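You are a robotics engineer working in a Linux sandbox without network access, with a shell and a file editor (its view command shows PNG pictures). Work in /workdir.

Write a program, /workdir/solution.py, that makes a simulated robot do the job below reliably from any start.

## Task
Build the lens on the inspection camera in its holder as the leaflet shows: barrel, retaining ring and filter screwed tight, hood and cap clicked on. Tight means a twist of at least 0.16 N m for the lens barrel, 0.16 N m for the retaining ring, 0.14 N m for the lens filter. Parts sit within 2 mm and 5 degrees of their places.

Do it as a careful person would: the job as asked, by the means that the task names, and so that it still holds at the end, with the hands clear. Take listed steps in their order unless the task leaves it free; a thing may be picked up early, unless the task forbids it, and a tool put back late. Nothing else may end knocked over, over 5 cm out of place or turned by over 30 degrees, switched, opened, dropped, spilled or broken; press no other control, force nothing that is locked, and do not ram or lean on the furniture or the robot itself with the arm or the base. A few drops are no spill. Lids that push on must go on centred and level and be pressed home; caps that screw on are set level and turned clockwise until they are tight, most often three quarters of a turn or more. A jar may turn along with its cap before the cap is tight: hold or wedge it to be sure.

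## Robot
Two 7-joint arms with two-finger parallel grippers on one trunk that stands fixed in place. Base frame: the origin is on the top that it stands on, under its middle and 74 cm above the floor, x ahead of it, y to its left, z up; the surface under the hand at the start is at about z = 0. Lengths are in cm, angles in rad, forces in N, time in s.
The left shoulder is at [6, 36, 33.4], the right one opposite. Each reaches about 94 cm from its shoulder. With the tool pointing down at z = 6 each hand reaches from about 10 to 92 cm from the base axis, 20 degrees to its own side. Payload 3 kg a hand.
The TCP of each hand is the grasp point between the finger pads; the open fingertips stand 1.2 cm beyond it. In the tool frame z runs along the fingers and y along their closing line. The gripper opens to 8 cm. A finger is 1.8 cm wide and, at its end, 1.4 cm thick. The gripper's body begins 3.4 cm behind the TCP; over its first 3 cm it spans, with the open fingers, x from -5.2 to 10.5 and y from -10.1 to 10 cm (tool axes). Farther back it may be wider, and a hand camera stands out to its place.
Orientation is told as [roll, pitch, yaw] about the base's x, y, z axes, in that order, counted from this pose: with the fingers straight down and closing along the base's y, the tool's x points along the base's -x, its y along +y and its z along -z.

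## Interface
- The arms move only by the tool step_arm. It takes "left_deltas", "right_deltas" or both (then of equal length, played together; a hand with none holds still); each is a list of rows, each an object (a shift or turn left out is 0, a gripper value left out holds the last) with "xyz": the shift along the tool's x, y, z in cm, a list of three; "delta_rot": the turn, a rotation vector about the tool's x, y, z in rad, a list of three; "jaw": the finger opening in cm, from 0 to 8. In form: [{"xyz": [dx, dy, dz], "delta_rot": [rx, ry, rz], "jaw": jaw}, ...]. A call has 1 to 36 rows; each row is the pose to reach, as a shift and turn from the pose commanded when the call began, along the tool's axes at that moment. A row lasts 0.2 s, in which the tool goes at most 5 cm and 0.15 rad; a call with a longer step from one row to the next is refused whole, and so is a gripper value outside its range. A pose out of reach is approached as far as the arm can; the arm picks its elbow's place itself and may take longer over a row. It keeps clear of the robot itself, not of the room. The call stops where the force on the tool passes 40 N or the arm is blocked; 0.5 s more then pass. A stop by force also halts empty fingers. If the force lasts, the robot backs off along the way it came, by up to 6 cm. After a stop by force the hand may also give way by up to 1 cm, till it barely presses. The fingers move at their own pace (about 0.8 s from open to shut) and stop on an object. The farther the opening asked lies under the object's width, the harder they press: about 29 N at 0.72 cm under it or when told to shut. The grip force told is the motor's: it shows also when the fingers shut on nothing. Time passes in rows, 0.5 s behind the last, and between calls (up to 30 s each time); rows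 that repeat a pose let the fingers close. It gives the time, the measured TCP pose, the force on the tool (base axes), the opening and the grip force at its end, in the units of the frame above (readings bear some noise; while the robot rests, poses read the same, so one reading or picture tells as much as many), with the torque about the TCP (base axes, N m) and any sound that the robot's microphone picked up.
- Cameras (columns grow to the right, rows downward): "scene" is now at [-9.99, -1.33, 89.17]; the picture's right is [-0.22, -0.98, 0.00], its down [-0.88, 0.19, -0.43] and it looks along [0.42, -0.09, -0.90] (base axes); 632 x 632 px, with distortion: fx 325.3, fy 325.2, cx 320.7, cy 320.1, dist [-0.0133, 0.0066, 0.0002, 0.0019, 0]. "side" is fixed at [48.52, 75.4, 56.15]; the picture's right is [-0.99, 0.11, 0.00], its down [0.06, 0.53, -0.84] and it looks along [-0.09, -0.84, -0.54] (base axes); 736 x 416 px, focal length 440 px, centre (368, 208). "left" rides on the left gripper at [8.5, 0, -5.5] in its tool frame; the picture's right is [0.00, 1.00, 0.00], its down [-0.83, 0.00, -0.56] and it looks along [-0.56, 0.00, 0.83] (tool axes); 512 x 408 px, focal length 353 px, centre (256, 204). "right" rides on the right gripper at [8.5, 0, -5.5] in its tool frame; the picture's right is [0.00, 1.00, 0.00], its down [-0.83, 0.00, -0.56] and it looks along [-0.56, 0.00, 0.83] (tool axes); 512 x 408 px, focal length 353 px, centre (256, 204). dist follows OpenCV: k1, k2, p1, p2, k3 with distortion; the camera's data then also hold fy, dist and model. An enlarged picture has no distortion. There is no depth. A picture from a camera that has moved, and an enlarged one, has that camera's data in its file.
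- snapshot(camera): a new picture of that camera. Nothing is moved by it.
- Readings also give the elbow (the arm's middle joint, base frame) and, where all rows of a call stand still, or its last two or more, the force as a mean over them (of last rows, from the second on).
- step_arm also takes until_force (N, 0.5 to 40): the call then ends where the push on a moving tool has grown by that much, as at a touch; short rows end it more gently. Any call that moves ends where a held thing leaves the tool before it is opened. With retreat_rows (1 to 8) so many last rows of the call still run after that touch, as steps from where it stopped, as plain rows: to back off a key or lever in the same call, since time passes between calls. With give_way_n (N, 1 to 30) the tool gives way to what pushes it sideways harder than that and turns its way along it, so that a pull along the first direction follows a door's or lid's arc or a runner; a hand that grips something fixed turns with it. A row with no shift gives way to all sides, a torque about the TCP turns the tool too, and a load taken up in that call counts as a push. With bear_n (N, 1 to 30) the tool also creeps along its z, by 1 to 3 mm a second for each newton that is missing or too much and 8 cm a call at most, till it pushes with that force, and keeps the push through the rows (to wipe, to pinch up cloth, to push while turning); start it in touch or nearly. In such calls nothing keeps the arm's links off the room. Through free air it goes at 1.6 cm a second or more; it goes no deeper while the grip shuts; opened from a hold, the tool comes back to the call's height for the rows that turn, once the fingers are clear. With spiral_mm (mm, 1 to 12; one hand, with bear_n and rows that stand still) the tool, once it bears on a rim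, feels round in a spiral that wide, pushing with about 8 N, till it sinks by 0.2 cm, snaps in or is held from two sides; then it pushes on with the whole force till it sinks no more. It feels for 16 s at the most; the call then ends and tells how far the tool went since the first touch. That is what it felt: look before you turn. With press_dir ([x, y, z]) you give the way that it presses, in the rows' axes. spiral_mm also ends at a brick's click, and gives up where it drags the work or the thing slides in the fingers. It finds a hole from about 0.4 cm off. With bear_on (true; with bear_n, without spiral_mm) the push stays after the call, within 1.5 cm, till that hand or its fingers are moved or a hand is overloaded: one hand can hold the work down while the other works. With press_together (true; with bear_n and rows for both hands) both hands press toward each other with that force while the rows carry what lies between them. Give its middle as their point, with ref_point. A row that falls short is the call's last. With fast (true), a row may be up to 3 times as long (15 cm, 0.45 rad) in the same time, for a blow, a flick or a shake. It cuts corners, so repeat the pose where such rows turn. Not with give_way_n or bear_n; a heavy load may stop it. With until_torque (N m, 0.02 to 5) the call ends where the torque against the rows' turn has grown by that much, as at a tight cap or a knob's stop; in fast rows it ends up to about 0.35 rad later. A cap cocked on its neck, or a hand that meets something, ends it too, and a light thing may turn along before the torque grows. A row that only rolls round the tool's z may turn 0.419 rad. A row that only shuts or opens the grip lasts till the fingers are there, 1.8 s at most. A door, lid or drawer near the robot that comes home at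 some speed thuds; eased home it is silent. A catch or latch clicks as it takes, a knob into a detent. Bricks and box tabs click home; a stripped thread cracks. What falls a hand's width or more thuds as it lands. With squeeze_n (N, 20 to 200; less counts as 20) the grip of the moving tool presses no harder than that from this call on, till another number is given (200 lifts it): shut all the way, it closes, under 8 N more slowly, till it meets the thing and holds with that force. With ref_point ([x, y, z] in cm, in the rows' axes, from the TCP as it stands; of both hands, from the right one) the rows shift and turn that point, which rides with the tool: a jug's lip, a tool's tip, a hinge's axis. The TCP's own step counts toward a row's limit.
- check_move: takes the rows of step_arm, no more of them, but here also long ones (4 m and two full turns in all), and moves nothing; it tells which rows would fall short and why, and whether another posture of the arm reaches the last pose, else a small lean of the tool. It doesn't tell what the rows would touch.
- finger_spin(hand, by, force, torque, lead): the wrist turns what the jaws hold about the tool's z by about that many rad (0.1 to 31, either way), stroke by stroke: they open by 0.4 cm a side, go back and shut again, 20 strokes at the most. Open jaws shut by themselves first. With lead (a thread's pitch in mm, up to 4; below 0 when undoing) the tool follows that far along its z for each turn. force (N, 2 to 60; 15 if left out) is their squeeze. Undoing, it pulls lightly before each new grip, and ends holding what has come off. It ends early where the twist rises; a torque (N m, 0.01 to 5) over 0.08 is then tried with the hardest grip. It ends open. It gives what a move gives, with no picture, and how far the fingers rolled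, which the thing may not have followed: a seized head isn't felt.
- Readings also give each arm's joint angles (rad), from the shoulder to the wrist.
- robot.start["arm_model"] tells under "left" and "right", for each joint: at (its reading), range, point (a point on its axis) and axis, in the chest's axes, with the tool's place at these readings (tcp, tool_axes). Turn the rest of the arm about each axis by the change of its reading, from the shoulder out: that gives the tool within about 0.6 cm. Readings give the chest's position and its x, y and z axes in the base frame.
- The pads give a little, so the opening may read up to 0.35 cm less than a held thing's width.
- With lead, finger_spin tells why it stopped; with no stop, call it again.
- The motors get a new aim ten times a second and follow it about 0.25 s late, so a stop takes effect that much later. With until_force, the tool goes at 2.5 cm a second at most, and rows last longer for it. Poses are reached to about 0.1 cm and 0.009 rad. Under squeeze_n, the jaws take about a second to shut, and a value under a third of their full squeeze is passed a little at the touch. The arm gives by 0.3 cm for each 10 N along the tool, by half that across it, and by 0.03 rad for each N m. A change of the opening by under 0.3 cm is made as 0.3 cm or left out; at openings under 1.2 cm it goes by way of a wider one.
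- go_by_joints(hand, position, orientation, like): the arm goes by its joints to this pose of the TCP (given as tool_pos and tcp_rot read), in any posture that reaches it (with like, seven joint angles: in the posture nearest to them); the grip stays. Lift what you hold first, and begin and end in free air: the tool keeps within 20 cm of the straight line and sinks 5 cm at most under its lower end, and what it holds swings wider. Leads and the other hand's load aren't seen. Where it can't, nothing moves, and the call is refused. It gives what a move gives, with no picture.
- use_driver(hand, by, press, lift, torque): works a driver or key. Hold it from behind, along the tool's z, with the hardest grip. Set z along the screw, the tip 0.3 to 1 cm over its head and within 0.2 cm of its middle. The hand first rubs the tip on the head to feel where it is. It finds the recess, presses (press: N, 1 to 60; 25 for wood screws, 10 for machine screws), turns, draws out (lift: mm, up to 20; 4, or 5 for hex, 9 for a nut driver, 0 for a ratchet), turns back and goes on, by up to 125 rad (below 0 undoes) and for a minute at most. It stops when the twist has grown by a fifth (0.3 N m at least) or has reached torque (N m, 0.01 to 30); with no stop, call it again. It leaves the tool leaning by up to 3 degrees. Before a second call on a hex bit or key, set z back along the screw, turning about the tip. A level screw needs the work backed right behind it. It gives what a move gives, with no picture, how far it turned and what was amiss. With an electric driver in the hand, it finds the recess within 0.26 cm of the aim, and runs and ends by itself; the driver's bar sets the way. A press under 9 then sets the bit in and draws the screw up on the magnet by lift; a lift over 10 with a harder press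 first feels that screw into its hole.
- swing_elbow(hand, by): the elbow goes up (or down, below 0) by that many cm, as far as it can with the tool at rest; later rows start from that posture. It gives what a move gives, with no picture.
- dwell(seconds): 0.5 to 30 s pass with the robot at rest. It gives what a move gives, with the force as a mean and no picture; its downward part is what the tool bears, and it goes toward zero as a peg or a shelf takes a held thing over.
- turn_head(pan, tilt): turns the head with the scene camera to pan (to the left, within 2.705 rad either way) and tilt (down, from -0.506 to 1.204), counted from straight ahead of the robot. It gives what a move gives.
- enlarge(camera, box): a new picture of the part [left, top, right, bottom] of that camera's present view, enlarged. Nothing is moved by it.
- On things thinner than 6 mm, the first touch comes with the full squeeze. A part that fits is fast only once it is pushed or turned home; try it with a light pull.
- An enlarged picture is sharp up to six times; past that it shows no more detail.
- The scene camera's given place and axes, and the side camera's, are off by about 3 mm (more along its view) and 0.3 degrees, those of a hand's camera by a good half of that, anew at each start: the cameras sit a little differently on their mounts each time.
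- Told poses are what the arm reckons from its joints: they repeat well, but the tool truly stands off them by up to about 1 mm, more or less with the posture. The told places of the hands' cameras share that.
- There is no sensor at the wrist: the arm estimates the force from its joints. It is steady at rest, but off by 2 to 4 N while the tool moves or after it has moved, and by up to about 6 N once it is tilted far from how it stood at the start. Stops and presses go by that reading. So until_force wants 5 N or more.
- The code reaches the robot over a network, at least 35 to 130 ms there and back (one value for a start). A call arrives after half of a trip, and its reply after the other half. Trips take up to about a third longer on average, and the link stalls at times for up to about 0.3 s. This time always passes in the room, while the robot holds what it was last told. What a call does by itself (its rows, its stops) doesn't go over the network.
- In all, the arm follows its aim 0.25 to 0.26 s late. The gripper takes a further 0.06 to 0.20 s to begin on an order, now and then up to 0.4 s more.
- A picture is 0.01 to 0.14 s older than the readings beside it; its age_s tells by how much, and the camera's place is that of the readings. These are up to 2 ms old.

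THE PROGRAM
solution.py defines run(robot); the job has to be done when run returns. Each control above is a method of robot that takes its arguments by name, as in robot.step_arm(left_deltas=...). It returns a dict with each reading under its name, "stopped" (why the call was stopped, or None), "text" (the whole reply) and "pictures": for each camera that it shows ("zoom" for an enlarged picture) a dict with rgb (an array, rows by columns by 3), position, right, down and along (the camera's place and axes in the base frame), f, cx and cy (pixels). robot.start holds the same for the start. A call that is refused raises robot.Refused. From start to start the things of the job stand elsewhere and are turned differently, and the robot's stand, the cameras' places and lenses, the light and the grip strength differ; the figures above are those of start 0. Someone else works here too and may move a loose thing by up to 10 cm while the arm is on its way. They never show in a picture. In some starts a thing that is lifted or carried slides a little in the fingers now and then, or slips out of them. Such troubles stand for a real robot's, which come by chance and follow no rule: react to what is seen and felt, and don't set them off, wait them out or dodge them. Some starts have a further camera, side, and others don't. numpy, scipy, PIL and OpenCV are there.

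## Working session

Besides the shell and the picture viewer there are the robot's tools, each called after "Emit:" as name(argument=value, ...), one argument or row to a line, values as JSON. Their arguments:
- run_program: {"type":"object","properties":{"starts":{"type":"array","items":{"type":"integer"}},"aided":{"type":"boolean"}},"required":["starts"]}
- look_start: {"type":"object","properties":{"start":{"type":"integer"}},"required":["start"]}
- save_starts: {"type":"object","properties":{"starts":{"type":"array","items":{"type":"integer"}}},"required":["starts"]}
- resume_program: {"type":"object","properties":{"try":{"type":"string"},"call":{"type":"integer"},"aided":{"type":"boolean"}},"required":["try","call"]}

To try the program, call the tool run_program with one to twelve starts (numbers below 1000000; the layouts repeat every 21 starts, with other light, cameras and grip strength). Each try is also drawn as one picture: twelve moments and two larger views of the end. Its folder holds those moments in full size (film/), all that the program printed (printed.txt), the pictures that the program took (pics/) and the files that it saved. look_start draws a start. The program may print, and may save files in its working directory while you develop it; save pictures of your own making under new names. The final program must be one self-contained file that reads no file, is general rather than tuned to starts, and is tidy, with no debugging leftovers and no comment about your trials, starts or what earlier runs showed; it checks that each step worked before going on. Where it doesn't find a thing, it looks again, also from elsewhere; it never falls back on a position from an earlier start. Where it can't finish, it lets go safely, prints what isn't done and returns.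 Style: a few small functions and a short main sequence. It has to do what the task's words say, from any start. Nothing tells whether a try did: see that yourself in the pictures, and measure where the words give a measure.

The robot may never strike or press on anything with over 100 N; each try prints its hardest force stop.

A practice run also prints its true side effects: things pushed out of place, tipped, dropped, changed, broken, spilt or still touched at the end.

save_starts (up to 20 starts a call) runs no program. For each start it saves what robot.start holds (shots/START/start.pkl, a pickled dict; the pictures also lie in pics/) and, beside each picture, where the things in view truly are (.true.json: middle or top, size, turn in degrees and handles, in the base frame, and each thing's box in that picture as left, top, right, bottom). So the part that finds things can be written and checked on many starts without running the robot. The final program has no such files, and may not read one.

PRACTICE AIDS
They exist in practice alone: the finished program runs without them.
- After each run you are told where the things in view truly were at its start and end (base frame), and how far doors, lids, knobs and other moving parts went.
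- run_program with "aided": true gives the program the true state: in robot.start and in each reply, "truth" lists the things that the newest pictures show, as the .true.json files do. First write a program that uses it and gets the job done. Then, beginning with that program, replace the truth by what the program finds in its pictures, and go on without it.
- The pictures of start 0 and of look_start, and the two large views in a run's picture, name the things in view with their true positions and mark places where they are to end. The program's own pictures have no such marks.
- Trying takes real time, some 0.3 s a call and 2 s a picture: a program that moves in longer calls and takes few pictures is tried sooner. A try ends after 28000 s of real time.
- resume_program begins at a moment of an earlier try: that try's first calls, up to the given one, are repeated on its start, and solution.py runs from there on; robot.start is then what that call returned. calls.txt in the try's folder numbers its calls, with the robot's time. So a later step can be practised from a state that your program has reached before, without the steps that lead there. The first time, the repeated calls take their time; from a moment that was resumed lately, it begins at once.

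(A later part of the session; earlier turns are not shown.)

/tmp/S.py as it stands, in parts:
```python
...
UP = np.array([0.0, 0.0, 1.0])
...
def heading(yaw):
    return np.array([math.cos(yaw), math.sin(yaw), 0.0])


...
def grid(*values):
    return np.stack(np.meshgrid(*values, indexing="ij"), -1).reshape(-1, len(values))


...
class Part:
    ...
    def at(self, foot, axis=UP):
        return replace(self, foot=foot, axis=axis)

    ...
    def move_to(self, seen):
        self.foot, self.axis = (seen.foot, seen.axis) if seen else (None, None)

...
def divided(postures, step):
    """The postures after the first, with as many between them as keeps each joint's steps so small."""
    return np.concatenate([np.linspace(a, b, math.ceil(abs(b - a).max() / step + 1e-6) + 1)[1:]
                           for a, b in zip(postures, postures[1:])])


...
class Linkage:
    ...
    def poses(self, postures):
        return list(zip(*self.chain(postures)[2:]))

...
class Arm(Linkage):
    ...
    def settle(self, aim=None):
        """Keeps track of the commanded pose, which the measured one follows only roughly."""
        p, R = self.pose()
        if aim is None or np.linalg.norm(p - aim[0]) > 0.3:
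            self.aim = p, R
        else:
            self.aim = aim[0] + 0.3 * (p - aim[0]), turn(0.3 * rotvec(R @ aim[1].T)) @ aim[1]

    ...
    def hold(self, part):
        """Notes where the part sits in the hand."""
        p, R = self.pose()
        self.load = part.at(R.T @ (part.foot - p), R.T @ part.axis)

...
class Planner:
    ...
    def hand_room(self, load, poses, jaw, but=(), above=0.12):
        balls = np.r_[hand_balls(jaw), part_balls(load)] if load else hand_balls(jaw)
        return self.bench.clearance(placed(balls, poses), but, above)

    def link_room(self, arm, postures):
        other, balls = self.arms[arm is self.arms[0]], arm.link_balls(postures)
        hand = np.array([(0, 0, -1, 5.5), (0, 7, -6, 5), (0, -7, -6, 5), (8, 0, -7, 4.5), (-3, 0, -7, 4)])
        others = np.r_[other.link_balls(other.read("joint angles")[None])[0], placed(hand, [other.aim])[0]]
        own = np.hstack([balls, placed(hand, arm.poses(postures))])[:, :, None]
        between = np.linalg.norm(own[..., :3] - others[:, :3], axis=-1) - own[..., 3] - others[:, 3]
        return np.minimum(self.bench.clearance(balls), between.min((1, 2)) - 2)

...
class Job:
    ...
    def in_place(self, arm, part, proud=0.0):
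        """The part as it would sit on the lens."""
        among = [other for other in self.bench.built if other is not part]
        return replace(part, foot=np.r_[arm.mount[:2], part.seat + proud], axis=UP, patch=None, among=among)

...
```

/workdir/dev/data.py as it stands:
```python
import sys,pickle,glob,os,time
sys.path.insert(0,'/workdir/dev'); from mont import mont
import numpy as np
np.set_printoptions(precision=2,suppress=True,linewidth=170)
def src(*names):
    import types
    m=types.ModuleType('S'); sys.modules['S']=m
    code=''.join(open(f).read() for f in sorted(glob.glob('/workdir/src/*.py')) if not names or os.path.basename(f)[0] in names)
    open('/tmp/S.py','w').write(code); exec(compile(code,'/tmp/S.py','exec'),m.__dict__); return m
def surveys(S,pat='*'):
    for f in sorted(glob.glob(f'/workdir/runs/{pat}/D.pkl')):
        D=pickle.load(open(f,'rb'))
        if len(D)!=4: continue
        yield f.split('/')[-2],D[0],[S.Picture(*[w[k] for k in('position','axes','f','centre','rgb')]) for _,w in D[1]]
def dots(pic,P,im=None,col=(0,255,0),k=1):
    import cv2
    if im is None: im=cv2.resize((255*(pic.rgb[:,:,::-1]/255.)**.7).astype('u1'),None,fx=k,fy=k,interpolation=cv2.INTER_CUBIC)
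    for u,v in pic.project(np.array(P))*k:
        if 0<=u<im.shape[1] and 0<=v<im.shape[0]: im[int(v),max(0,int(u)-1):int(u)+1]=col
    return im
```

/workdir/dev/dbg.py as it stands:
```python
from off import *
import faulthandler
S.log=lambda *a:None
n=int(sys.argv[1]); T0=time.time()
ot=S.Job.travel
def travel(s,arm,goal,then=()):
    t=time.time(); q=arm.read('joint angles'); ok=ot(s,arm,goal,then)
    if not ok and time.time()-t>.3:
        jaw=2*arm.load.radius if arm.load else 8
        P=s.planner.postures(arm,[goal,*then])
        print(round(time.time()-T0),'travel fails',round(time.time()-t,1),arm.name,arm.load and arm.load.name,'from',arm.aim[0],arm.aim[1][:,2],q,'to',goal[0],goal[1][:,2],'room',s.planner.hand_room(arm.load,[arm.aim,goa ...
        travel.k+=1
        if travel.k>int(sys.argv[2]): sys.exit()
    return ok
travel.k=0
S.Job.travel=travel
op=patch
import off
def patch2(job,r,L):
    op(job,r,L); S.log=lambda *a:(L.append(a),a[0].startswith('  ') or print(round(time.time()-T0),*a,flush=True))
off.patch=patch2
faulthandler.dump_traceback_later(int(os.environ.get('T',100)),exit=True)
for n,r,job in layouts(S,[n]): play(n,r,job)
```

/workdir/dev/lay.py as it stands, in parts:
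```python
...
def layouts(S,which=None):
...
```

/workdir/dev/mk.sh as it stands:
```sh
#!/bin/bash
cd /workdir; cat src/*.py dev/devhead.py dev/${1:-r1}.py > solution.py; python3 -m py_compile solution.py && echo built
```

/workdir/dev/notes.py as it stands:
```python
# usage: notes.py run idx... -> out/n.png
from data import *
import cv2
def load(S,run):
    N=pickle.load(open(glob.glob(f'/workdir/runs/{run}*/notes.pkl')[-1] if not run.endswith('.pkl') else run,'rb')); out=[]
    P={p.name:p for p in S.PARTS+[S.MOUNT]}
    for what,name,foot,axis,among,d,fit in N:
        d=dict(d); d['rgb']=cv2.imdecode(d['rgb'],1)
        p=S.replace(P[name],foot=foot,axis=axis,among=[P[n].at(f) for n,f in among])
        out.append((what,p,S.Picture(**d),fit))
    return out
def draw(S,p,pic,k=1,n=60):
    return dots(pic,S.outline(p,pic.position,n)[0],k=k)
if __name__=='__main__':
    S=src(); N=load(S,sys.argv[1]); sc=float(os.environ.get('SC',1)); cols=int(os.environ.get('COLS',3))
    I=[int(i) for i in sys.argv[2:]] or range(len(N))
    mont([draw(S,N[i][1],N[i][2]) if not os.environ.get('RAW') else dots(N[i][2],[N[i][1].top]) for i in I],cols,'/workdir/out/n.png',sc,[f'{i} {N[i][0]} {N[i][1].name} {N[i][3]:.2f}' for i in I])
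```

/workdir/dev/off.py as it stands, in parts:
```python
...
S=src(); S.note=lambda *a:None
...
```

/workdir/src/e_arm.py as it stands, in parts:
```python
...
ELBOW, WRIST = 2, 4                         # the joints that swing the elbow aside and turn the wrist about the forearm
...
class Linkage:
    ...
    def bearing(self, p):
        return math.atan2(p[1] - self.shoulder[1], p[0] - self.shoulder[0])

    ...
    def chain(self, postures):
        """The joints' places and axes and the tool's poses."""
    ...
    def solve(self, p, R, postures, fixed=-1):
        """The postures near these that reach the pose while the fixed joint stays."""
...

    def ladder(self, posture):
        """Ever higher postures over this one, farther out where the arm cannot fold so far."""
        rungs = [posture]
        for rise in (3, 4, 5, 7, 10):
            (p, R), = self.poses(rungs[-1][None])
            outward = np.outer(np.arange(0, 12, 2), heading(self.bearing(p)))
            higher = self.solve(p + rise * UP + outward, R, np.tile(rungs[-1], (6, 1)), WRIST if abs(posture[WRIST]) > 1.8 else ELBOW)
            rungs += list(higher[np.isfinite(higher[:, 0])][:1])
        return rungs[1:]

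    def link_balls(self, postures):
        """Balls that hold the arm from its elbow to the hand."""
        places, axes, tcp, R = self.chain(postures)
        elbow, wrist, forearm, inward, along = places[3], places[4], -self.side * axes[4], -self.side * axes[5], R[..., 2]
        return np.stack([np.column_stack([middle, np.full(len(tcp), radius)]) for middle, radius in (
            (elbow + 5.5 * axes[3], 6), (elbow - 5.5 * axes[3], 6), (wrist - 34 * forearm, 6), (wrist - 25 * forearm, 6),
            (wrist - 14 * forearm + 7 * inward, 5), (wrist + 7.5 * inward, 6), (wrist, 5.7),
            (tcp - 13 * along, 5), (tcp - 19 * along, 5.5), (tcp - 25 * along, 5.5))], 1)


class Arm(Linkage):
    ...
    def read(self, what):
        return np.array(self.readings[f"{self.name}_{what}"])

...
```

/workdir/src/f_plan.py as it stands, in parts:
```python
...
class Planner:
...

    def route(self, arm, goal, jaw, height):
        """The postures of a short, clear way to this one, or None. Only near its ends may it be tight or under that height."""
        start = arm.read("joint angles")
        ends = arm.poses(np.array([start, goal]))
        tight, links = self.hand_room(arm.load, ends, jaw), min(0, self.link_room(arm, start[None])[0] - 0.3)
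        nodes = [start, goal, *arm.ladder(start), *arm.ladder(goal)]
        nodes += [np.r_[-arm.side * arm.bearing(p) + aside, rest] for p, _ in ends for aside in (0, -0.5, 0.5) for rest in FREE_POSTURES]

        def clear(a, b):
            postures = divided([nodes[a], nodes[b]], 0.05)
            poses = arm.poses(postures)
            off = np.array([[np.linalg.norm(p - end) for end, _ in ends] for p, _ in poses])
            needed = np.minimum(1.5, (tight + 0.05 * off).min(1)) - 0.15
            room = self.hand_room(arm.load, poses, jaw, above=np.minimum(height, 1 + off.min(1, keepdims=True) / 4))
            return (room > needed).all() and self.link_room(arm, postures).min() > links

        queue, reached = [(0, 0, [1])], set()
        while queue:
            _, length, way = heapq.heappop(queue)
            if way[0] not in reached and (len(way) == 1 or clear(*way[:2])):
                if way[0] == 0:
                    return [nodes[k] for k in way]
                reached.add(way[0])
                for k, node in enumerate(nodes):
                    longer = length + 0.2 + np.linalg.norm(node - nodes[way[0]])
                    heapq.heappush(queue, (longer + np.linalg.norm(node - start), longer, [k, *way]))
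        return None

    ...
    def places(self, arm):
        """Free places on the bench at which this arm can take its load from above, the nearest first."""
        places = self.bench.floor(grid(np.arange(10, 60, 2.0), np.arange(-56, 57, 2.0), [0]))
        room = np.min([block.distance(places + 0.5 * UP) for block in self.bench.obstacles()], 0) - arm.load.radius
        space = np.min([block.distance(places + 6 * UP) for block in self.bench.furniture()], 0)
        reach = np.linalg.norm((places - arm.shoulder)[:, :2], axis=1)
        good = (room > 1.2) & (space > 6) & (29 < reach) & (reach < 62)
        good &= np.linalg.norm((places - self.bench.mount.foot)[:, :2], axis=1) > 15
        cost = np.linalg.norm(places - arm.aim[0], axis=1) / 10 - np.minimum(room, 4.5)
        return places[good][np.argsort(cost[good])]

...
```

```bash
cd /workdir && python3 - <<'E'
f='src/e_arm.py'; s=open(f).read()
a=s.index('    def ladder('); b=s.index('    def link_balls(')
s=s[:a]+'''    def ladder(self, posture):
        """Ever higher postures over this one; farther out, or with a straighter wrist, where the arm cannot fold so far."""
        rungs = [posture]
        straighter, fixed, outward = grid([0, 1], [ELBOW, WRIST], range(0, 12, 2)).T
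        for rise in (3, 4, 5, 7, 10):
            seeds = np.tile(rungs[-1], (len(fixed), 1))
            seeds[:, WRIST + 1] *= 1 - 0.7 * straighter
            _, _, (p, *_), R = self.chain(seeds)
            higher = self.solve(p + rise * UP + np.outer(outward, heading(self.bearing(p))), R, seeds, fixed)
            rungs += list(higher[np.isfinite(higher[:, 0])][:1])
        return rungs[1:]

'''+s[b:]
open(f,'w').write(s)
E
python3 dev/dbg.py 5 8 >/tmp/o1 2>&1 & python3 dev/dbg.py 14 8 >/tmp/o2 2>&1; wait; cat /tmp/o1 /tmp/o2 | grep -v "^[0-9]* take" | cut -c1-260
```

```text
17 put down -1.0471975511965976 [-0.58 -0.67 -0.46] [ 38.  -42.    6.2]
35 travel fails 4.8 left retaining ring from [11.1 12.7  4.2] [ 0.  0. -1.] [ 1.01  0.29  0.63  2.8   2.1  -0.2  -2.06] to [28.88  3.34 15.9 ] [ 0.  0. -1.] room [1.79 1.5 ] postures 3 ladder 5 [5, 5, 5]
39 travel fails 4.5 left retaining ring from [11.1 12.7  4.2] [ 0.  0. -1.] [ 1.01  0.29  0.63  2.8   2.1  -0.2  -2.06] to [26.45  2.45 15.9 ] [ 0.  0. -1.] room [1.79 1.5 ] postures 3 ladder 5 [5, 5, 5]
44 travel fails 4.4 left retaining ring from [11.1 12.7  4.2] [ 0.  0. -1.] [ 1.01  0.29  0.63  2.8   2.1  -0.2  -2.06] to [30.55  5.32 15.9 ] [ 0.  0. -1.] room [1.79 1.5 ] postures 3 ladder 5 [5, 5, 5]
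48 travel fails 4.4 left retaining ring from [11.1 12.7  4.2] [ 0.  0. -1.] [ 1.01  0.29  0.63  2.8   2.1  -0.2  -2.06] to [23.9  2.9 15.9] [ 0.  0. -1.] room [1.79 1.5 ] postures 3 ladder 5 [5, 5, 5]
52 travel fails 3.3 left retaining ring from [11.1 12.7  4.2] [ 0.  0. -1.] [ 1.01  0.29  0.63  2.8   2.1  -0.2  -2.06] to [31.    7.87 15.9 ] [ 0.  0. -1.] room [1.79 1.5 ] postures 2 ladder 5 [5, 5]
56 travel fails 4.5 left retaining ring from [11.1 12.7  4.2] [ 0.  0. -1.] [ 1.01  0.29  0.63  2.8   2.1  -0.2  -2.06] to [21.92  4.56 15.9 ] [ 0.  0. -1.] room [1.79 1.5 ] postures 3 ladder 5 [5, 5, 5]
60 travel fails 3.6 left retaining ring from [11.1 12.7  4.2] [ 0.  0. -1.] [ 1.01  0.29  0.63  2.8   2.1  -0.2  -2.06] to [30.11 10.3  15.9 ] [ 0.  0. -1.] room [1.79 1.5 ] postures 2 ladder 5 [5, 5]
60 TROUBLE 202 the lens is out of reach
65 travel fails 4.2 left retaining ring from [11.1 12.7  6.2] [ 0.  0. -1.] [ 0.69  0.29  0.9   2.78  2.24 -0.29 -2.26] to [ 26.  -14.    4.5] [ 0.  0. -1.] room [1.79 2.  ] postures 3 ladder 4 [5, 5, 5]
70 travel fails 4.2 left retaining ring from [11.1 12.7  6.2] [ 0.  0. -1.] [ 0.69  0.29  0.9   2.78  2.24 -0.29 -2.26] to [ 26.  -14.    4.5] [ 0.  0. -1.] room [1.79 2.  ] postures 3 ladder 4 [5, 5, 5]
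16 put down -1.1117842554575124 [ 0.18 -0.19 -0.97] [15.46 -9.51  2.15]
19 put down 2.0943951023931953 [-0.73  0.64 -0.21] [12.  -6.   6.2]
22 put down -1.5707963267948966 [-0.42 -0.57 -0.71] [ 30.   -54.     2.03]
30 travel fails 5.5 right retaining ring from [ 10.3 -16.7   4.2] [ 0.  0. -1.] [ 1.47  0.19  0.25  2.93  2.14 -0.06 -1.13] to [33.8   1.57 15.9 ] [ 0.  0. -1.] room [1.1 1.5] postures 3 ladder 5 [5, 5, 5]
36 travel fails 5.7 right retaining ring from [ 10.3 -16.7   4.2] [ 0.  0. -1.] [ 1.47  0.19  0.25  2.93  2.14 -0.06 -1.13] to [31.4   2.52 15.9 ] [ 0.  0. -1.] room [1.1 1.5] postures 3 ladder 5 [5, 5, 5]
41 travel fails 5.2 right retaining ring from [ 10.3 -16.7   4.2] [ 0.  0. -1.] [ 1.47  0.19  0.25  2.93  2.14 -0.06 -1.13] to [35.42 -0.45 15.9 ] [ 0.  0. -1.] room [1.1 1.5] postures 3 ladder 5 [5, 5, 5]
47 travel fails 5.5 right retaining ring from [ 10.3 -16.7   4.2] [ 0.  0. -1.] [ 1.47  0.19  0.25  2.93  2.14 -0.06 -1.13] to [28.84  2.14 15.9 ] [ 0.  0. -1.] room [1.1 1.5] postures 3 ladder 5 [5, 5, 5]
50 travel fails 3.3 right retaining ring from [ 10.3 -16.7   4.2] [ 0.  0. -1.] [ 1.47  0.19  0.25  2.93  2.14 -0.06 -1.13] to [35.8  -3.01 15.9 ] [ 0.  0. -1.] room [1.1 1.5] postures 2 ladder 5 [5, 5]
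55 travel fails 5.1 right retaining ring from [ 10.3 -16.7   4.2] [ 0.  0. -1.] [ 1.47  0.19  0.25  2.93  2.14 -0.06 -1.13] to [26.81  0.53 15.9 ] [ 0.  0. -1.] room [1.1 1.5] postures 3 ladder 5 [5, 5, 5]
59 travel fails 3.5 right retaining ring from [ 10.3 -16.7   4.2] [ 0.  0. -1.] [ 1.47  0.19  0.25  2.93  2.14 -0.06 -1.13] to [34.85 -5.42 15.9 ] [ 0.  0. -1.] room [1.1 1.5] postures 2 ladder 5 [5, 5]
59 TROUBLE 229 the lens is out of reach
64 travel fails 4.3 right retaining ring from [ 10.3 -16.7   6.2] [ 0.  0. -1.] [ 0.48  0.22  1.22  2.98  1.96 -0.22 -0.97] to [14.  -8.   3.7] [ 0.  0. -1.] room [1.1  1.26] postures 4 ladder 5 [5, 2, 5, 3]
72 travel fails 7.8 right retaining ring from [ 10.3 -16.7   6.2] [ 0.  0. -1.] [ 0.48  0.22  1.22  2.98  1.96 -0.22 -0.97] to [14.  -8.   3.7] [ 0.  0. -1.] room [1.1 2. ] postures 4 ladder 5 [2, 3, 5, 5]
```

```bash
cd /workdir && cat > dev/t23.py <<'E'
from off import *
S.log=lambda *a:None
for n,k,q in ((5,0,[1.01,0.29,0.63,2.8,2.1,-0.2,-2.06]),(14,1,[1.47,0.19,0.25,2.93,2.14,-0.06,-1.13])):
  for n,r,job in layouts(S,[n]):
    arm=job.arms[k]; b=job.bench; P=job.planner
    for p in b.parts[:11]: p.move_to(job.in_place(arm,p)); b.built.append(p)
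    q=np.array(q); (p,R),=arm.poses(q[None]); r.set(arm.name,p,R,q); arm.settle(); part=b.parts[11]; arm.hold(part.at(p-1.7*S.UP)); part.move_to(None)
    L=[q]+arm.ladder(q); pp=arm.poses(np.array(L))
    print(np.c_[np.array(L),[x[0] for x in pp],[x[1][:,2] for x in pp],P.link_room(arm,np.array(L)),P.hand_room(arm.load,pp,4.8)])
    for a in L:
        for aside in (0,-.5,.5):
            for rest in S.FREE_POSTURES:
                g=np.r_[-arm.side*arm.bearing(p)+aside,rest]; D=S.divided([a,g],.05); print(round(P.link_room(arm,D).min(),1),round(P.hand_room(arm.load,arm.poses(D),4.8,above=1).min(),1),end=' | ')
        print()
E
python3 dev/t23.py
```

```text
[[ 1.01  0.29  0.63  2.8   2.1  -0.2  -2.06 11.04 12.52  4.3   0.   -0.   -1.    0.38 -1.  ]
 [ 0.88  0.22  0.63  2.7   2.65 -0.29 -2.74 11.04 12.52  7.3   0.   -0.   -1.    2.   -1.  ]
 [ 0.83  0.28  0.63  2.44  2.79 -0.5  -2.96 12.73  4.8  11.33  0.   -0.   -1.    2.   -1.4 ]
 [-0.66  0.26  2.04  2.65  2.79 -0.29 -3.04 12.71  4.81 16.31 -0.06 -0.34 -0.94  2.   -1.  ]
 [-0.92  0.4   2.35  2.6   2.79 -0.51 -3.01 12.71  4.81 23.31 -0.06 -0.34 -0.94  2.   -1.  ]
 [-0.81  0.64  2.35  2.48  2.49 -0.48 -2.74 14.43 -3.06 33.31 -0.1  -0.65 -0.76  2.   -1.  ]]
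-2.0 -2.2 | -0.7 -4.0 | 0.7 -3.0 | 0.6 -1.7 | -10.7 -8.3 | -11.3 -5.9 | 
-0.8 -1.2 | -0.0 -1.3 | 2.0 -2.4 | 2.0 -1.3 | -10.7 -9.0 | -11.3 -5.9 | 
-0.7 -1.7 | 0.0 -1.5 | 2.0 -1.6 | 2.0 -1.5 | -11.3 -8.8 | -11.5 -5.8 | 
-0.4 -1.0 | -0.0 -1.0 | 2.0 -1.0 | 2.0 -1.0 | -10.7 -9.0 | -11.3 -5.8 | 
-0.5 -1.0 | -0.1 -1.0 | 2.0 -1.0 | 2.0 -1.0 | -10.7 -8.9 | -11.0 -5.9 | 
-1.1 -1.0 | -0.6 -1.0 | 2.0 -1.0 | 2.0 -1.0 | -11.3 -8.9 | -10.9 -5.9 | 
[[  1.47   0.19   0.25   2.93   2.14  -0.06  -1.13  10.36 -16.85   4.17   0.    -0.    -1.     0.6   -1.  ]
 [  0.34   0.23   1.33   2.94   2.14  -0.27  -1.2   10.36 -16.85   7.17   0.    -0.    -1.     1.06  -1.  ]
 [  0.18   0.2    1.33   2.72   2.65  -0.42  -1.88  11.24 -12.95  11.17   0.    -0.    -1.     2.    -1.  ]
 [ -0.93   0.45   2.31   2.87   2.65  -0.38  -2.01  11.24 -12.96  16.17  -0.11   0.26  -0.96   2.    -1.  ]
 [ -0.89   0.76   2.31   2.81   2.41  -0.46  -1.81  12.68  -7.02  23.15  -0.17   0.5   -0.85   2.    -1.  ]
 [ -0.88   1.02   2.31   2.67   2.51  -0.5   -1.99  13.65  -3.07  33.12  -0.28   0.71  -0.64   2.     2.  ]]
-2.4 -3.3 | -2.3 -4.5 | 0.7 -1.0 | 0.3 -2.4 | -10.2 -8.5 | -11.5 -6.2 | 
-1.8 -1.9 | -1.1 -3.0 | 1.2 -1.0 | 1.0 -1.0 | -10.2 -8.7 | -11.4 -5.4 | 
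-0.5 -1.0 | 0.2 -1.0 | 2.0 -1.2 | 2.0 -4.5 | -10.2 -8.9 | -11.4 -5.9 | 
0.1 -1.0 | 0.4 -1.0 | 2.0 -1.0 | 2.0 -1.1 | -10.2 -9.0 | -11.4 -5.9 | 
-0.1 -1.0 | 0.4 -1.0 | 2.0 -1.3 | 2.0 -1.0 | -10.2 -9.0 | -11.2 -5.9 | 
-0.2 -1.1 | 0.5 -1.0 | 1.5 -2.1 | 2.0 -1.0 | -10.2 -8.9 | -11.0 -5.9 | 
```

```bash
cd /workdir && sed -i 's/r.set(arm.name,p,R,q); arm.settle()/r.set(arm.name,p,R,q); arm.readings.update(r.reply()); arm.settle()/' dev/t23.py; python3 dev/t23.py
```

```text
[[ 1.01  0.29  0.63  2.8   2.1  -0.2  -2.06 11.04 12.52  4.3   0.   -0.   -1.    0.38  1.62]
 [ 0.88  0.22  0.63  2.7   2.65 -0.29 -2.74 11.04 12.52  7.3   0.   -0.   -1.    2.    1.62]
 [ 0.83  0.28  0.63  2.44  2.79 -0.5  -2.96 12.73  4.8  11.33  0.   -0.   -1.    2.   -1.4 ]
 [-0.66  0.26  2.04  2.65  2.79 -0.29 -3.04 12.71  4.81 16.31 -0.06 -0.34 -0.94  2.    2.  ]
 [-0.92  0.4   2.35  2.6   2.79 -0.51 -3.01 12.71  4.81 23.31 -0.06 -0.34 -0.94  2.    2.  ]
 [-0.81  0.64  2.35  2.48  2.49 -0.48 -2.74 14.43 -3.06 33.31 -0.1  -0.65 -0.76  2.    2.  ]]
-2.0 -2.2 | -0.7 -4.0 | 0.7 -3.0 | 0.6 -1.7 | -10.7 -8.3 | -11.3 -5.9 | 
-0.8 -1.2 | -0.0 -1.3 | 2.0 -2.4 | 2.0 -1.3 | -10.7 -9.0 | -11.3 -5.9 | 
-0.7 -1.7 | 0.0 -1.5 | 2.0 -1.6 | 2.0 -1.5 | -11.3 -8.8 | -11.5 -5.8 | 
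-0.4 1.7 | -0.0 2.0 | 2.0 -0.7 | 2.0 2.0 | -10.7 -9.0 | -11.3 -5.8 | 
-0.5 2.0 | -0.1 2.0 | 2.0 0.8 | 2.0 2.0 | -10.7 -8.9 | -11.0 -5.9 | 
-1.1 1.2 | -0.6 2.0 | 2.0 0.4 | 2.0 2.0 | -11.3 -8.9 | -10.9 -5.9 | 
[[  1.47   0.19   0.25   2.93   2.14  -0.06  -1.13  10.36 -16.85   4.17   0.    -0.    -1.     0.6    0.92]
 [  0.34   0.23   1.33   2.94   2.14  -0.27  -1.2   10.36 -16.85   7.17   0.    -0.    -1.     1.06   0.92]
 [  0.18   0.2    1.33   2.72   2.65  -0.42  -1.88  11.24 -12.95  11.17   0.    -0.    -1.     2.     0.28]
 [ -0.93   0.45   2.31   2.87   2.65  -0.38  -2.01  11.24 -12.96  16.17  -0.11   0.26  -0.96   2.     2.  ]
 [ -0.89   0.76   2.31   2.81   2.41  -0.46  -1.81  12.68  -7.02  23.15  -0.17   0.5   -0.85   2.     2.  ]
 [ -0.88   1.02   2.31   2.67   2.51  -0.5   -1.99  13.65  -3.07  33.12  -0.28   0.71  -0.64   2.     2.  ]]
-2.4 -3.3 | -2.3 -4.5 | 0.7 0.1 | 0.3 -2.4 | -10.2 -8.5 | -11.5 -6.3 | 
-1.8 -1.9 | -1.1 -3.0 | 1.2 -0.4 | 1.0 -0.5 | -10.2 -8.7 | -11.4 -5.4 | 
-0.5 0.5 | 0.2 0.1 | 2.0 -1.4 | 2.0 0.3 | -10.2 -8.9 | -11.4 -5.9 | 
0.1 0.7 | 0.4 1.8 | 2.0 -1.5 | 2.0 -1.1 | -10.2 -9.0 | -11.4 -5.9 | 
-0.1 -0.7 | 0.4 2.0 | 2.0 -1.3 | 2.0 -1.0 | -10.2 -9.0 | -11.2 -5.9 | 
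-0.2 -1.1 | 0.5 2.0 | 1.5 -2.1 | 2.0 0.3 | -10.2 -8.9 | -11.0 -5.9 | 
```

```bash
cd /workdir && python3 - <<'E'
f='src/e_arm.py'; s=open(f).read()
a=s.index('    def ladder('); b=s.index('    def link_balls(')
s=s[:a]+s[b:]
open(f,'w').write(s)
f='src/f_plan.py'; s=open(f).read()
a=s.index('    def route(')
s=s[:a]+'''    def ladder(self, arm, posture, jaw):
        """Ever higher postures over this one; farther out, or with a straighter wrist, where that is needed."""
        rungs = [posture]
        straighter, fixed, ahead, outward = grid([0, 1], [ELBOW, WRIST], [0, 1], range(0, 12, 2)).T
        for rise in (3, 4, 5, 7, 10):
            seeds = np.tile(rungs[-1], (len(fixed), 1))
            seeds[:, WRIST + 1] *= 1 - 0.7 * straighter
            _, _, (p, *_), R = arm.chain(seeds)
            shifts = outward[:, None] * np.where(ahead[:, None], heading(0), heading(arm.bearing(p)))
            higher = arm.solve(p + rise * UP + shifts, R, seeds, fixed)
            solved = np.isfinite(higher[:, 0])
            if solved.any():
                room = np.minimum(self.hand_room(arm.load, arm.poses(higher[solved]), jaw), self.link_room(arm, higher[solved]))
                rungs.append(higher[solved][np.argmax(np.minimum(room, 1.8) - (outward / 20 + straighter / 2)[solved])])
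        return rungs[1:]

'''+s[a:]
s=s.replace('*arm.ladder(start), *arm.ladder(goal)]','*self.ladder(arm, start, jaw), *self.ladder(arm, goal, jaw)]')
open(f,'w').write(s)
E
sed -i "s/,'ladder',len(arm.ladder(q)),\[len(arm.ladder(p)) for p in P\]//" dev/dbg.py
python3 dev/dbg.py 5 8 >/tmp/o1 2>&1 & python3 dev/dbg.py 14 8 >/tmp/o2 2>&1; wait; cat /tmp/o1 /tmp/o2 | grep -v "^[0-9]* take" | cut -c1-260
```

```text
18 put down -1.0471975511965976 [-0.58 -0.67 -0.46] [ 38.  -42.    6.2]
41 put down 1.1102230246251565e-16 [ 0.19  0.24 -0.95] [ 26.   -10.     2.77]
5 ok calls 286 sim 438 cpu 41 mount [26.01  7.43] extra takes [('lens barrel', 2.4), ('dust cap', 3.6)] set()
17 put down -1.1117842554575124 [ 0.18 -0.19 -0.97] [15.46 -9.51  2.15]
20 put down 2.0943951023931953 [-0.73  0.64 -0.21] [12.  -6.   6.2]
23 put down -1.5707963267948966 [-0.42 -0.57 -0.71] [ 30.   -54.     2.03]
14 ok calls 301 sim 451 cpu 28 mount [30.83 -2.45] extra takes [('lens barrel', 6.0), ('lens barrel', 2.9), ('iris ring', 4.6)] set()
```

```bash
cd /workdir && python3 - <<'E'
def sub(f,a,b,n=1):
    s=open(f).read(); assert s.count(a)>=1,(f,a); open(f,'w').write(s.replace(a,b) if n==0 else s.replace(a,b,n))
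sub('src/f_plan.py','/ 10 - np.minimum(room, 4.5)','/ 10 - np.minimum(room, 4.5) - np.minimum(places[:, 0], 24) / 5')
E
dev/mk.sh r1; nohup python3 dev/off.py 0 4 6 7 8 9 10 11 12 13 15 16 17 18 19 20 > /tmp/o1 2>&1 &
```

```text
built
```

Emit:
run_program(
  starts=[22],
  aided=true,
)

```text
start 22: the program ran to its end; ended at 406 s after 395 calls; force stops 0; side effects: none; picture: runs/037_start22/film.png
truly, at the start (base frame, cm): rear lens cell middle [47.2, 43.5, 0.7], turned -98.0 degrees; short spacer middle [34.3, 26.7, 1.4], turned -107.0 degrees; second lens cell middle [44.4, 10.9, 0.8], turned 51.0 degrees; aperture stop middle [18.5, 10.9, 0.7], turned 115.0 degrees; third lens cell middle [45.1, 24.8, 0.7], turned 1.0 degrees; long spacer middle [38.7, 41.2, 1.7], turned -7.0 degrees; front lens cell middle [12.2, 15.7, 0.8], turned -103.0 degrees; iris ring middle [29.0, -16.6, 1.5], turned -77.0 degrees; scale ring middle [26.0, -40.4, 0.6], turned -179.0 degrees; focus ring middle [43.0, 2.7, 1.8], turned -24.0 degrees; lens barrel middle [8.2, -22.1, 2.2], turned 33.0 degrees; retaining ring middle [29.1, -27.0, 1.8], turned 75.0 degrees; lens filter middle [16.5, -24.0, 0.7], turned -8.0 degrees; lens hood middle [37.7, -10.4, 2.1], turned -30.0 degrees; dust cap middle [27.3, 38.9, 1.5], turned 163.0 degrees; kit tray middle [32.0, 31.2, 0.9], turned -90.0 degrees
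truly, at the end (base frame, cm): rear lens cell middle [30.8, 7.2, 5.5], turned -157.0 degrees; short spacer middle [30.8, 7.3, 6.4], turned -136.0 degrees; second lens cell middle [30.8, 7.3, 7.4], turned 32.0 degrees; aperture stop middle [12.9, 10.1, 0.7], turned 113.0 degrees; third lens cell middle [45.1, 24.8, 0.7], turned 1.0 degrees; long spacer middle [38.7, 41.2, 1.7], turned -7.0 degrees; front lens cell middle [12.2, 15.7, 0.8], turned -103.0 degrees; iris ring middle [29.0, -16.6, 1.5], turned -77.0 degrees; scale ring middle [26.0, -40.4, 0.6], turned -179.0 degrees; focus ring middle [43.0, 2.7, 1.8], turned -24.0 degrees; lens barrel middle [8.2, -22.1, 2.2], turned 33.0 degrees; retaining ring middle [29.1, -27.0, 1.8], turned 75.0 degrees; lens filter middle [16.5, -24.0, 0.7], turned -8.0 degrees; lens hood middle [37.7, -10.4, 2.1], turned -30.0 degrees; dust cap middle [27.3, 38.9, 1.5], turned 163.0 degrees; kit tray middle [32.0, -17.3, 0.9], turned -90.0 degrees
0.06 -0.01 -0.03] [-0.25  0.13  0.  ] gap 3.32 | true [34.1, 3.5] [7.7, 8.9] 0 seen [34.09  3.44] 7.7
  [20] top rear lens cell 0.78 [ 0.04 -0.02 -0.  ] | true [30.9, 7.2] [4.8, 6.2] 0 seen [30.87  7.15] 4.8
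   ! 246 step_arm stopped in row 6 (left hand): touch
  lowered [ 0.03 -0.03  0.01] True [0.7 1.  3.1] gap 3.32
  [21] seat short spacer 0.65 [-0.08  0.06  0.11] [ 0.82 -0.6 ] aside 0.04 | true [30.8, 7.2] [5.8, 7.0] 0 seen [30.76  7.22] 5.91
STATE 2 call 249 clock 236.5
take second lens cell left twist 0.05 z [ 0.  0. -1.] jaw 4.8 awkward 0.0 [44.41 11.16  1.8 ]
  [22] inspect second lens cell 0.7 [ 0.03 -0.24 -0.  ] | true [44.4, 10.9] [0.0, 1.6] 0 seen [44.45 10.92] -0.0
  [23] inspect second lens cell 0.7 [ 0.04 -0.01 -0.  ] | true [44.4, 10.9] [0.0, 1.6] 0 seen [44.49 10.9 ] -0.0
  down [ 0.03 -0.02 -0.02]
  gap 3.28 25.6
  [24] held second lens cell 0.74 [-0.09 -0.08 -0.03] [-0.25 -0.2   0.  ] | free 0.76 [-0.06 -0.08 -0.05] [-0.39 -0.23  0.  ] gap 3.28 | true [34.0, 3.4] [8.5, 10.1] 0 seen [34.08  3.32] 8.48
  [25] top short spacer 0.57 [ 0.03 -0.05 -0.  ] | true [30.8, 7.2] [5.8, 7.0] 0 seen [30.85  7.13] 5.8
   ! 272 step_arm stopped in row 6 (left hand): touch
  lowered [ 0.04 -0.04  0.05] True [-0.2 -0.2  2.1] gap 3.28
  [26] seat second lens cell 0.8 [0.01 0.11 0.03] [ 0.28 -0.47] aside 0.08 | true [30.8, 7.3] [6.6, 8.2] 0 seen [30.84  7.27] 6.63
STATE 3 call 275 clock 259.5
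take aperture stop right twist -0.61 z [ 0.  0. -1.] jaw 4.8 awkward 0.0 [18.42 11.17  1.8 ]
  [27] inspect aperture stop 0.62 [ 0.05 -0.15 -0.  ] | true [18.5, 10.9] [0.0, 1.3] 0 seen [18.47 11.01] -0.0
  [28] inspect aperture stop 0.61 [-0.56 -0.13 -0.  ] | true [12.9, 10.2] [0.0, 1.3] 0 seen [17.9  10.89] -0.0
   ! 289 step_arm stopped in row 6 (right hand): touch
  down [0.04 0.01 0.8 ]
TROUBLE 289 something bars the way to the aperture stop
located 52 [] [('aperture stop', array([71.24,  8.29,  1.7 ]), array([ 0.42, -0.91,  0.  ]), np.float64(0.52)), ('lens barrel', array([  8.07, -21.93,   2.24]), array([ 0.66, -0.75, -0.05]), np.float64(0.45))]
TROUBLE 391 the aperture stop is out of reach
TROUBLE 391 the aperture stop is out of reach
TROUBLE 391 the aperture stop is out of reach
TROUBLE 391 the aperture stop is out of reach
TROUBLE 391 the aperture stop is out of reach
TROUBLE 391 the aperture stop is out of reach
TROUBLE 391 the aperture stop is out of reach
GAVE UP the aperture stop is out of reach
STATE end call 391 clock 397.2
END calls 394 real 456 cpu 156
```

```bash
cd /workdir && head -40 runs/037_start22/printed.txt | cut -c1-220; COLS=2 SC=1 python3 dev/notes.py 037 27 28; sed -n 280,300p runs/037_start22/calls.txt | cut -c1-150; ls runs/037_start22/pics | wc -l; cat /tmp/o1
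```

```text
located 42 [] []
  [0] mount camera's mount 0.72
  [1] mount camera's mount 0.81
  [2] mount camera's mount 0.66
  [3] mount camera's mount 0.69
  [4] mount camera's mount 0.68
  [5] mount camera's mount 0.6
camera [ 0.06 -0.21  0.1 ] [0.18 1.93 0.86] [30.83  7.17] [ 0.04  0.02 -0.02 -0.    0.01 -0.15  0.04  0.07 -0.16 -0.04 -0.01 -0.05 -0.19 -0.07 -0.09  0.1  -0.03  0.3 ]
  [6] mount camera's mount 0.74
  [7] mount camera's mount 0.84
  [8] mount camera's mount 0.69
  [9] mount camera's mount 0.69
  [10] mount camera's mount 0.63
  [11] mount camera's mount 0.7
camera [-0.1   0.1   0.05] [ 0.96 -2.19 -0.75] [30.82  7.28] [-0.04 -0.02 -0.42  0.   -0.   -0.44  0.    0.26  0.08 -0.05  0.01  0.15  0.15 -0.    0.84 -0.03 -0.18  0.34]
STATE 0 call 189 clock 173.4
take rear lens cell left twist -0.0 z [ 0.  0. -1.] jaw 4.8 awkward 0.0 [47.44 43.38  1.8 ]
  [12] inspect rear lens cell 0.74 [-0.19  0.06 -0.  ] | true [47.2, 43.5] [0.0, 1.4] 0 seen [47.26 43.43] -0.0
  [13] inspect rear lens cell 0.58 [-0.06 -0.01 -0.  ] | true [47.2, 43.5] [0.0, 1.4] 0 seen [47.19 43.42] -0.0
  down [-0.02  0.01 -0.02]
  gap 3.28 26.1
  [14] held rear lens cell 0.73 [-0.03 -0.   -0.01] [-0.12  0.2   0.  ] | free 0.81 [-0.08 -0.    0.02] [ 0.58 -0.12  0.  ] gap 3.28 | true [34.1, 3.3] [6.7, 8.1] 0 seen [34.14  3.29] 6.68
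  [15] top camera's mount 0.85 [-0.01 -0.   -0.  ]
   ! 216 step_arm stopped in row 5 (left hand): touch
  lowered [-0.01  0.05  0.18] True [ 0.6 -0.1  1.5] gap 3.28
  [16] seat rear lens cell 0.83 [ 0.03 -0.02  0.02] [ 0.5  -0.02] aside 0.05 | true [30.9, 7.2] [4.8, 6.2] 0 seen [30.87  7.15] 4.82
STATE 1 call 219 clock 203.9
take short spacer left twist -0.03 z [ 0.  0. -1.] jaw 4.8 awkward 0.0 [34.42 26.66  2.6 ]
  [17] inspect short spacer 0.66 [-0.09  0.03 -0.  ] | true [34.3, 26.7] [0.8, 2.0] 0 seen [34.33 26.69] 0.8
  [18] inspect short spacer 0.68 [ 0.04 -0.    0.  ] | true [34.3, 26.7] [0.8, 2.0] 0 seen [34.38 26.69] 0.8
  down [ 0.01  0.   -0.02]
  gap 3.32 21.7
  refused [44.9  11.31 11.15] [ 0.35  0.18  0.33  2.59  1.19  0.1  -1.15]
  [19] held short spacer 0.73 [ 0.03 -0.01 -0.02] [-0.12  0.07 -0.  ] | free 0.74 [ 0.06 -0.01 -0.03] [-0.25  0.13  0.  ] gap 3.32 | true [34.1, 3.5] [7.7, 8.9] 0 seen [34.09  3.44] 7.7
  [20] top rear lens cell 0.78 [ 0.04 -0.02 -0.  ] | true [30.9, 7.2] [4.8, 6.2] 0 seen [30.87  7.15] 4.8
   ! 246 step_arm stopped in row 6 (left hand): touch
  lowered [ 0.03 -0.03  0.01] True [0.7 1.  3.1] gap 3.32
  [21] seat short spacer 0.65 [-0.08  0.06  0.11] [ 0.82 -0.6 ] aside 0.04 | true [30.8, 7.2] [5.8, 7.0] 0 seen [30.76  7.22] 5.91
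STATE 2 call 249 clock 236.5
take second lens cell left twist 0.05 z [ 0.  0. -1.] jaw 4.8 awkward 0.0 [44.41 11.16  1.8 ]
280 265.8 s check_move
281 265.9 s check_move
282 267.8 s go_by_joints
283 269.8 s go_by_joints
284 269.9 s check_move
285 270.7 s step_arm
286 270.8 s enlarge
287 271.9 s step_arm
288 272.0 s enlarge
289 274.1 s step_arm
290 275.4 s step_arm
291 275.5 s check_move
292 276.6 s go_by_joints
293 278.2 s go_by_joints
294 279.9 s go_by_joints
295 280.0 s snapshot
296 280.2 s enlarge
297 282.0 s enlarge
298 283.6 s enlarge
299 285.4 s enlarge
300 287.4 s enlarge
338
0 ok calls 285 sim 429 cpu 59 mount [ 30.95 -12.66] extra takes [('lens barrel', 2.9), ('iris ring', 4.6), ('scale ring', 3.5)] set()
4 ok calls 347 sim 518 cpu 107 mount [30.8  -2.77] extra takes [('aperture stop', 3.6), ('long spacer', 0.0), ('lens barrel', 6.0), ('lens barrel', 2.4), ('lens hood', 0.0), ('dust cap', 3.5)] {'the lens is out of reach'}
6 ok calls 298 sim 440 cpu 79 mount [30.88  7.25] extra takes [('third lens cell', 0.0), ('long spacer', 3.3), ('lens barrel', 2.4), ('scale ring', 4.2)] {'the lens is out of reach'}
7 ok calls 304 sim 456 cpu 61 mount [30.51 -2.91] extra takes [('rear lens cell', 3.3), ('lens barrel', 1.9), ('lens filter', 4.1), ('dust cap', 0.0)] {'the lens is out of reach'}
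8 ok calls 295 sim 445 cpu 39 mount [ 30.88 -12.76] extra takes [('short spacer', 3.9), ('lens barrel', 7.0), ('lens barrel', 2.9)] set()
9 ok calls 283 sim 423 cpu 35 mount [30.89  6.97] extra takes [('second lens cell', 4.8), ('lens barrel', 3.4), ('lens barrel', 0.0), ('lens barrel', 0.0)] {'the right hand did not arrive: out of reach'}
10 ok calls 287 sim 426 cpu 44 mount [30.64 -2.95] extra takes [('aperture stop', 4.1), ('lens barrel', 5.5), ('lens barrel', 2.9)] set()
11 ok calls 273 sim 422 cpu 33 mount [30.89 -2.95] extra takes [('lens barrel', 1.9)] set()
12 ok calls 270 sim 405 cpu 27 mount [30.72  7.13] extra takes [('short spacer', 3.9), ('lens barrel', 2.4)] set()
```

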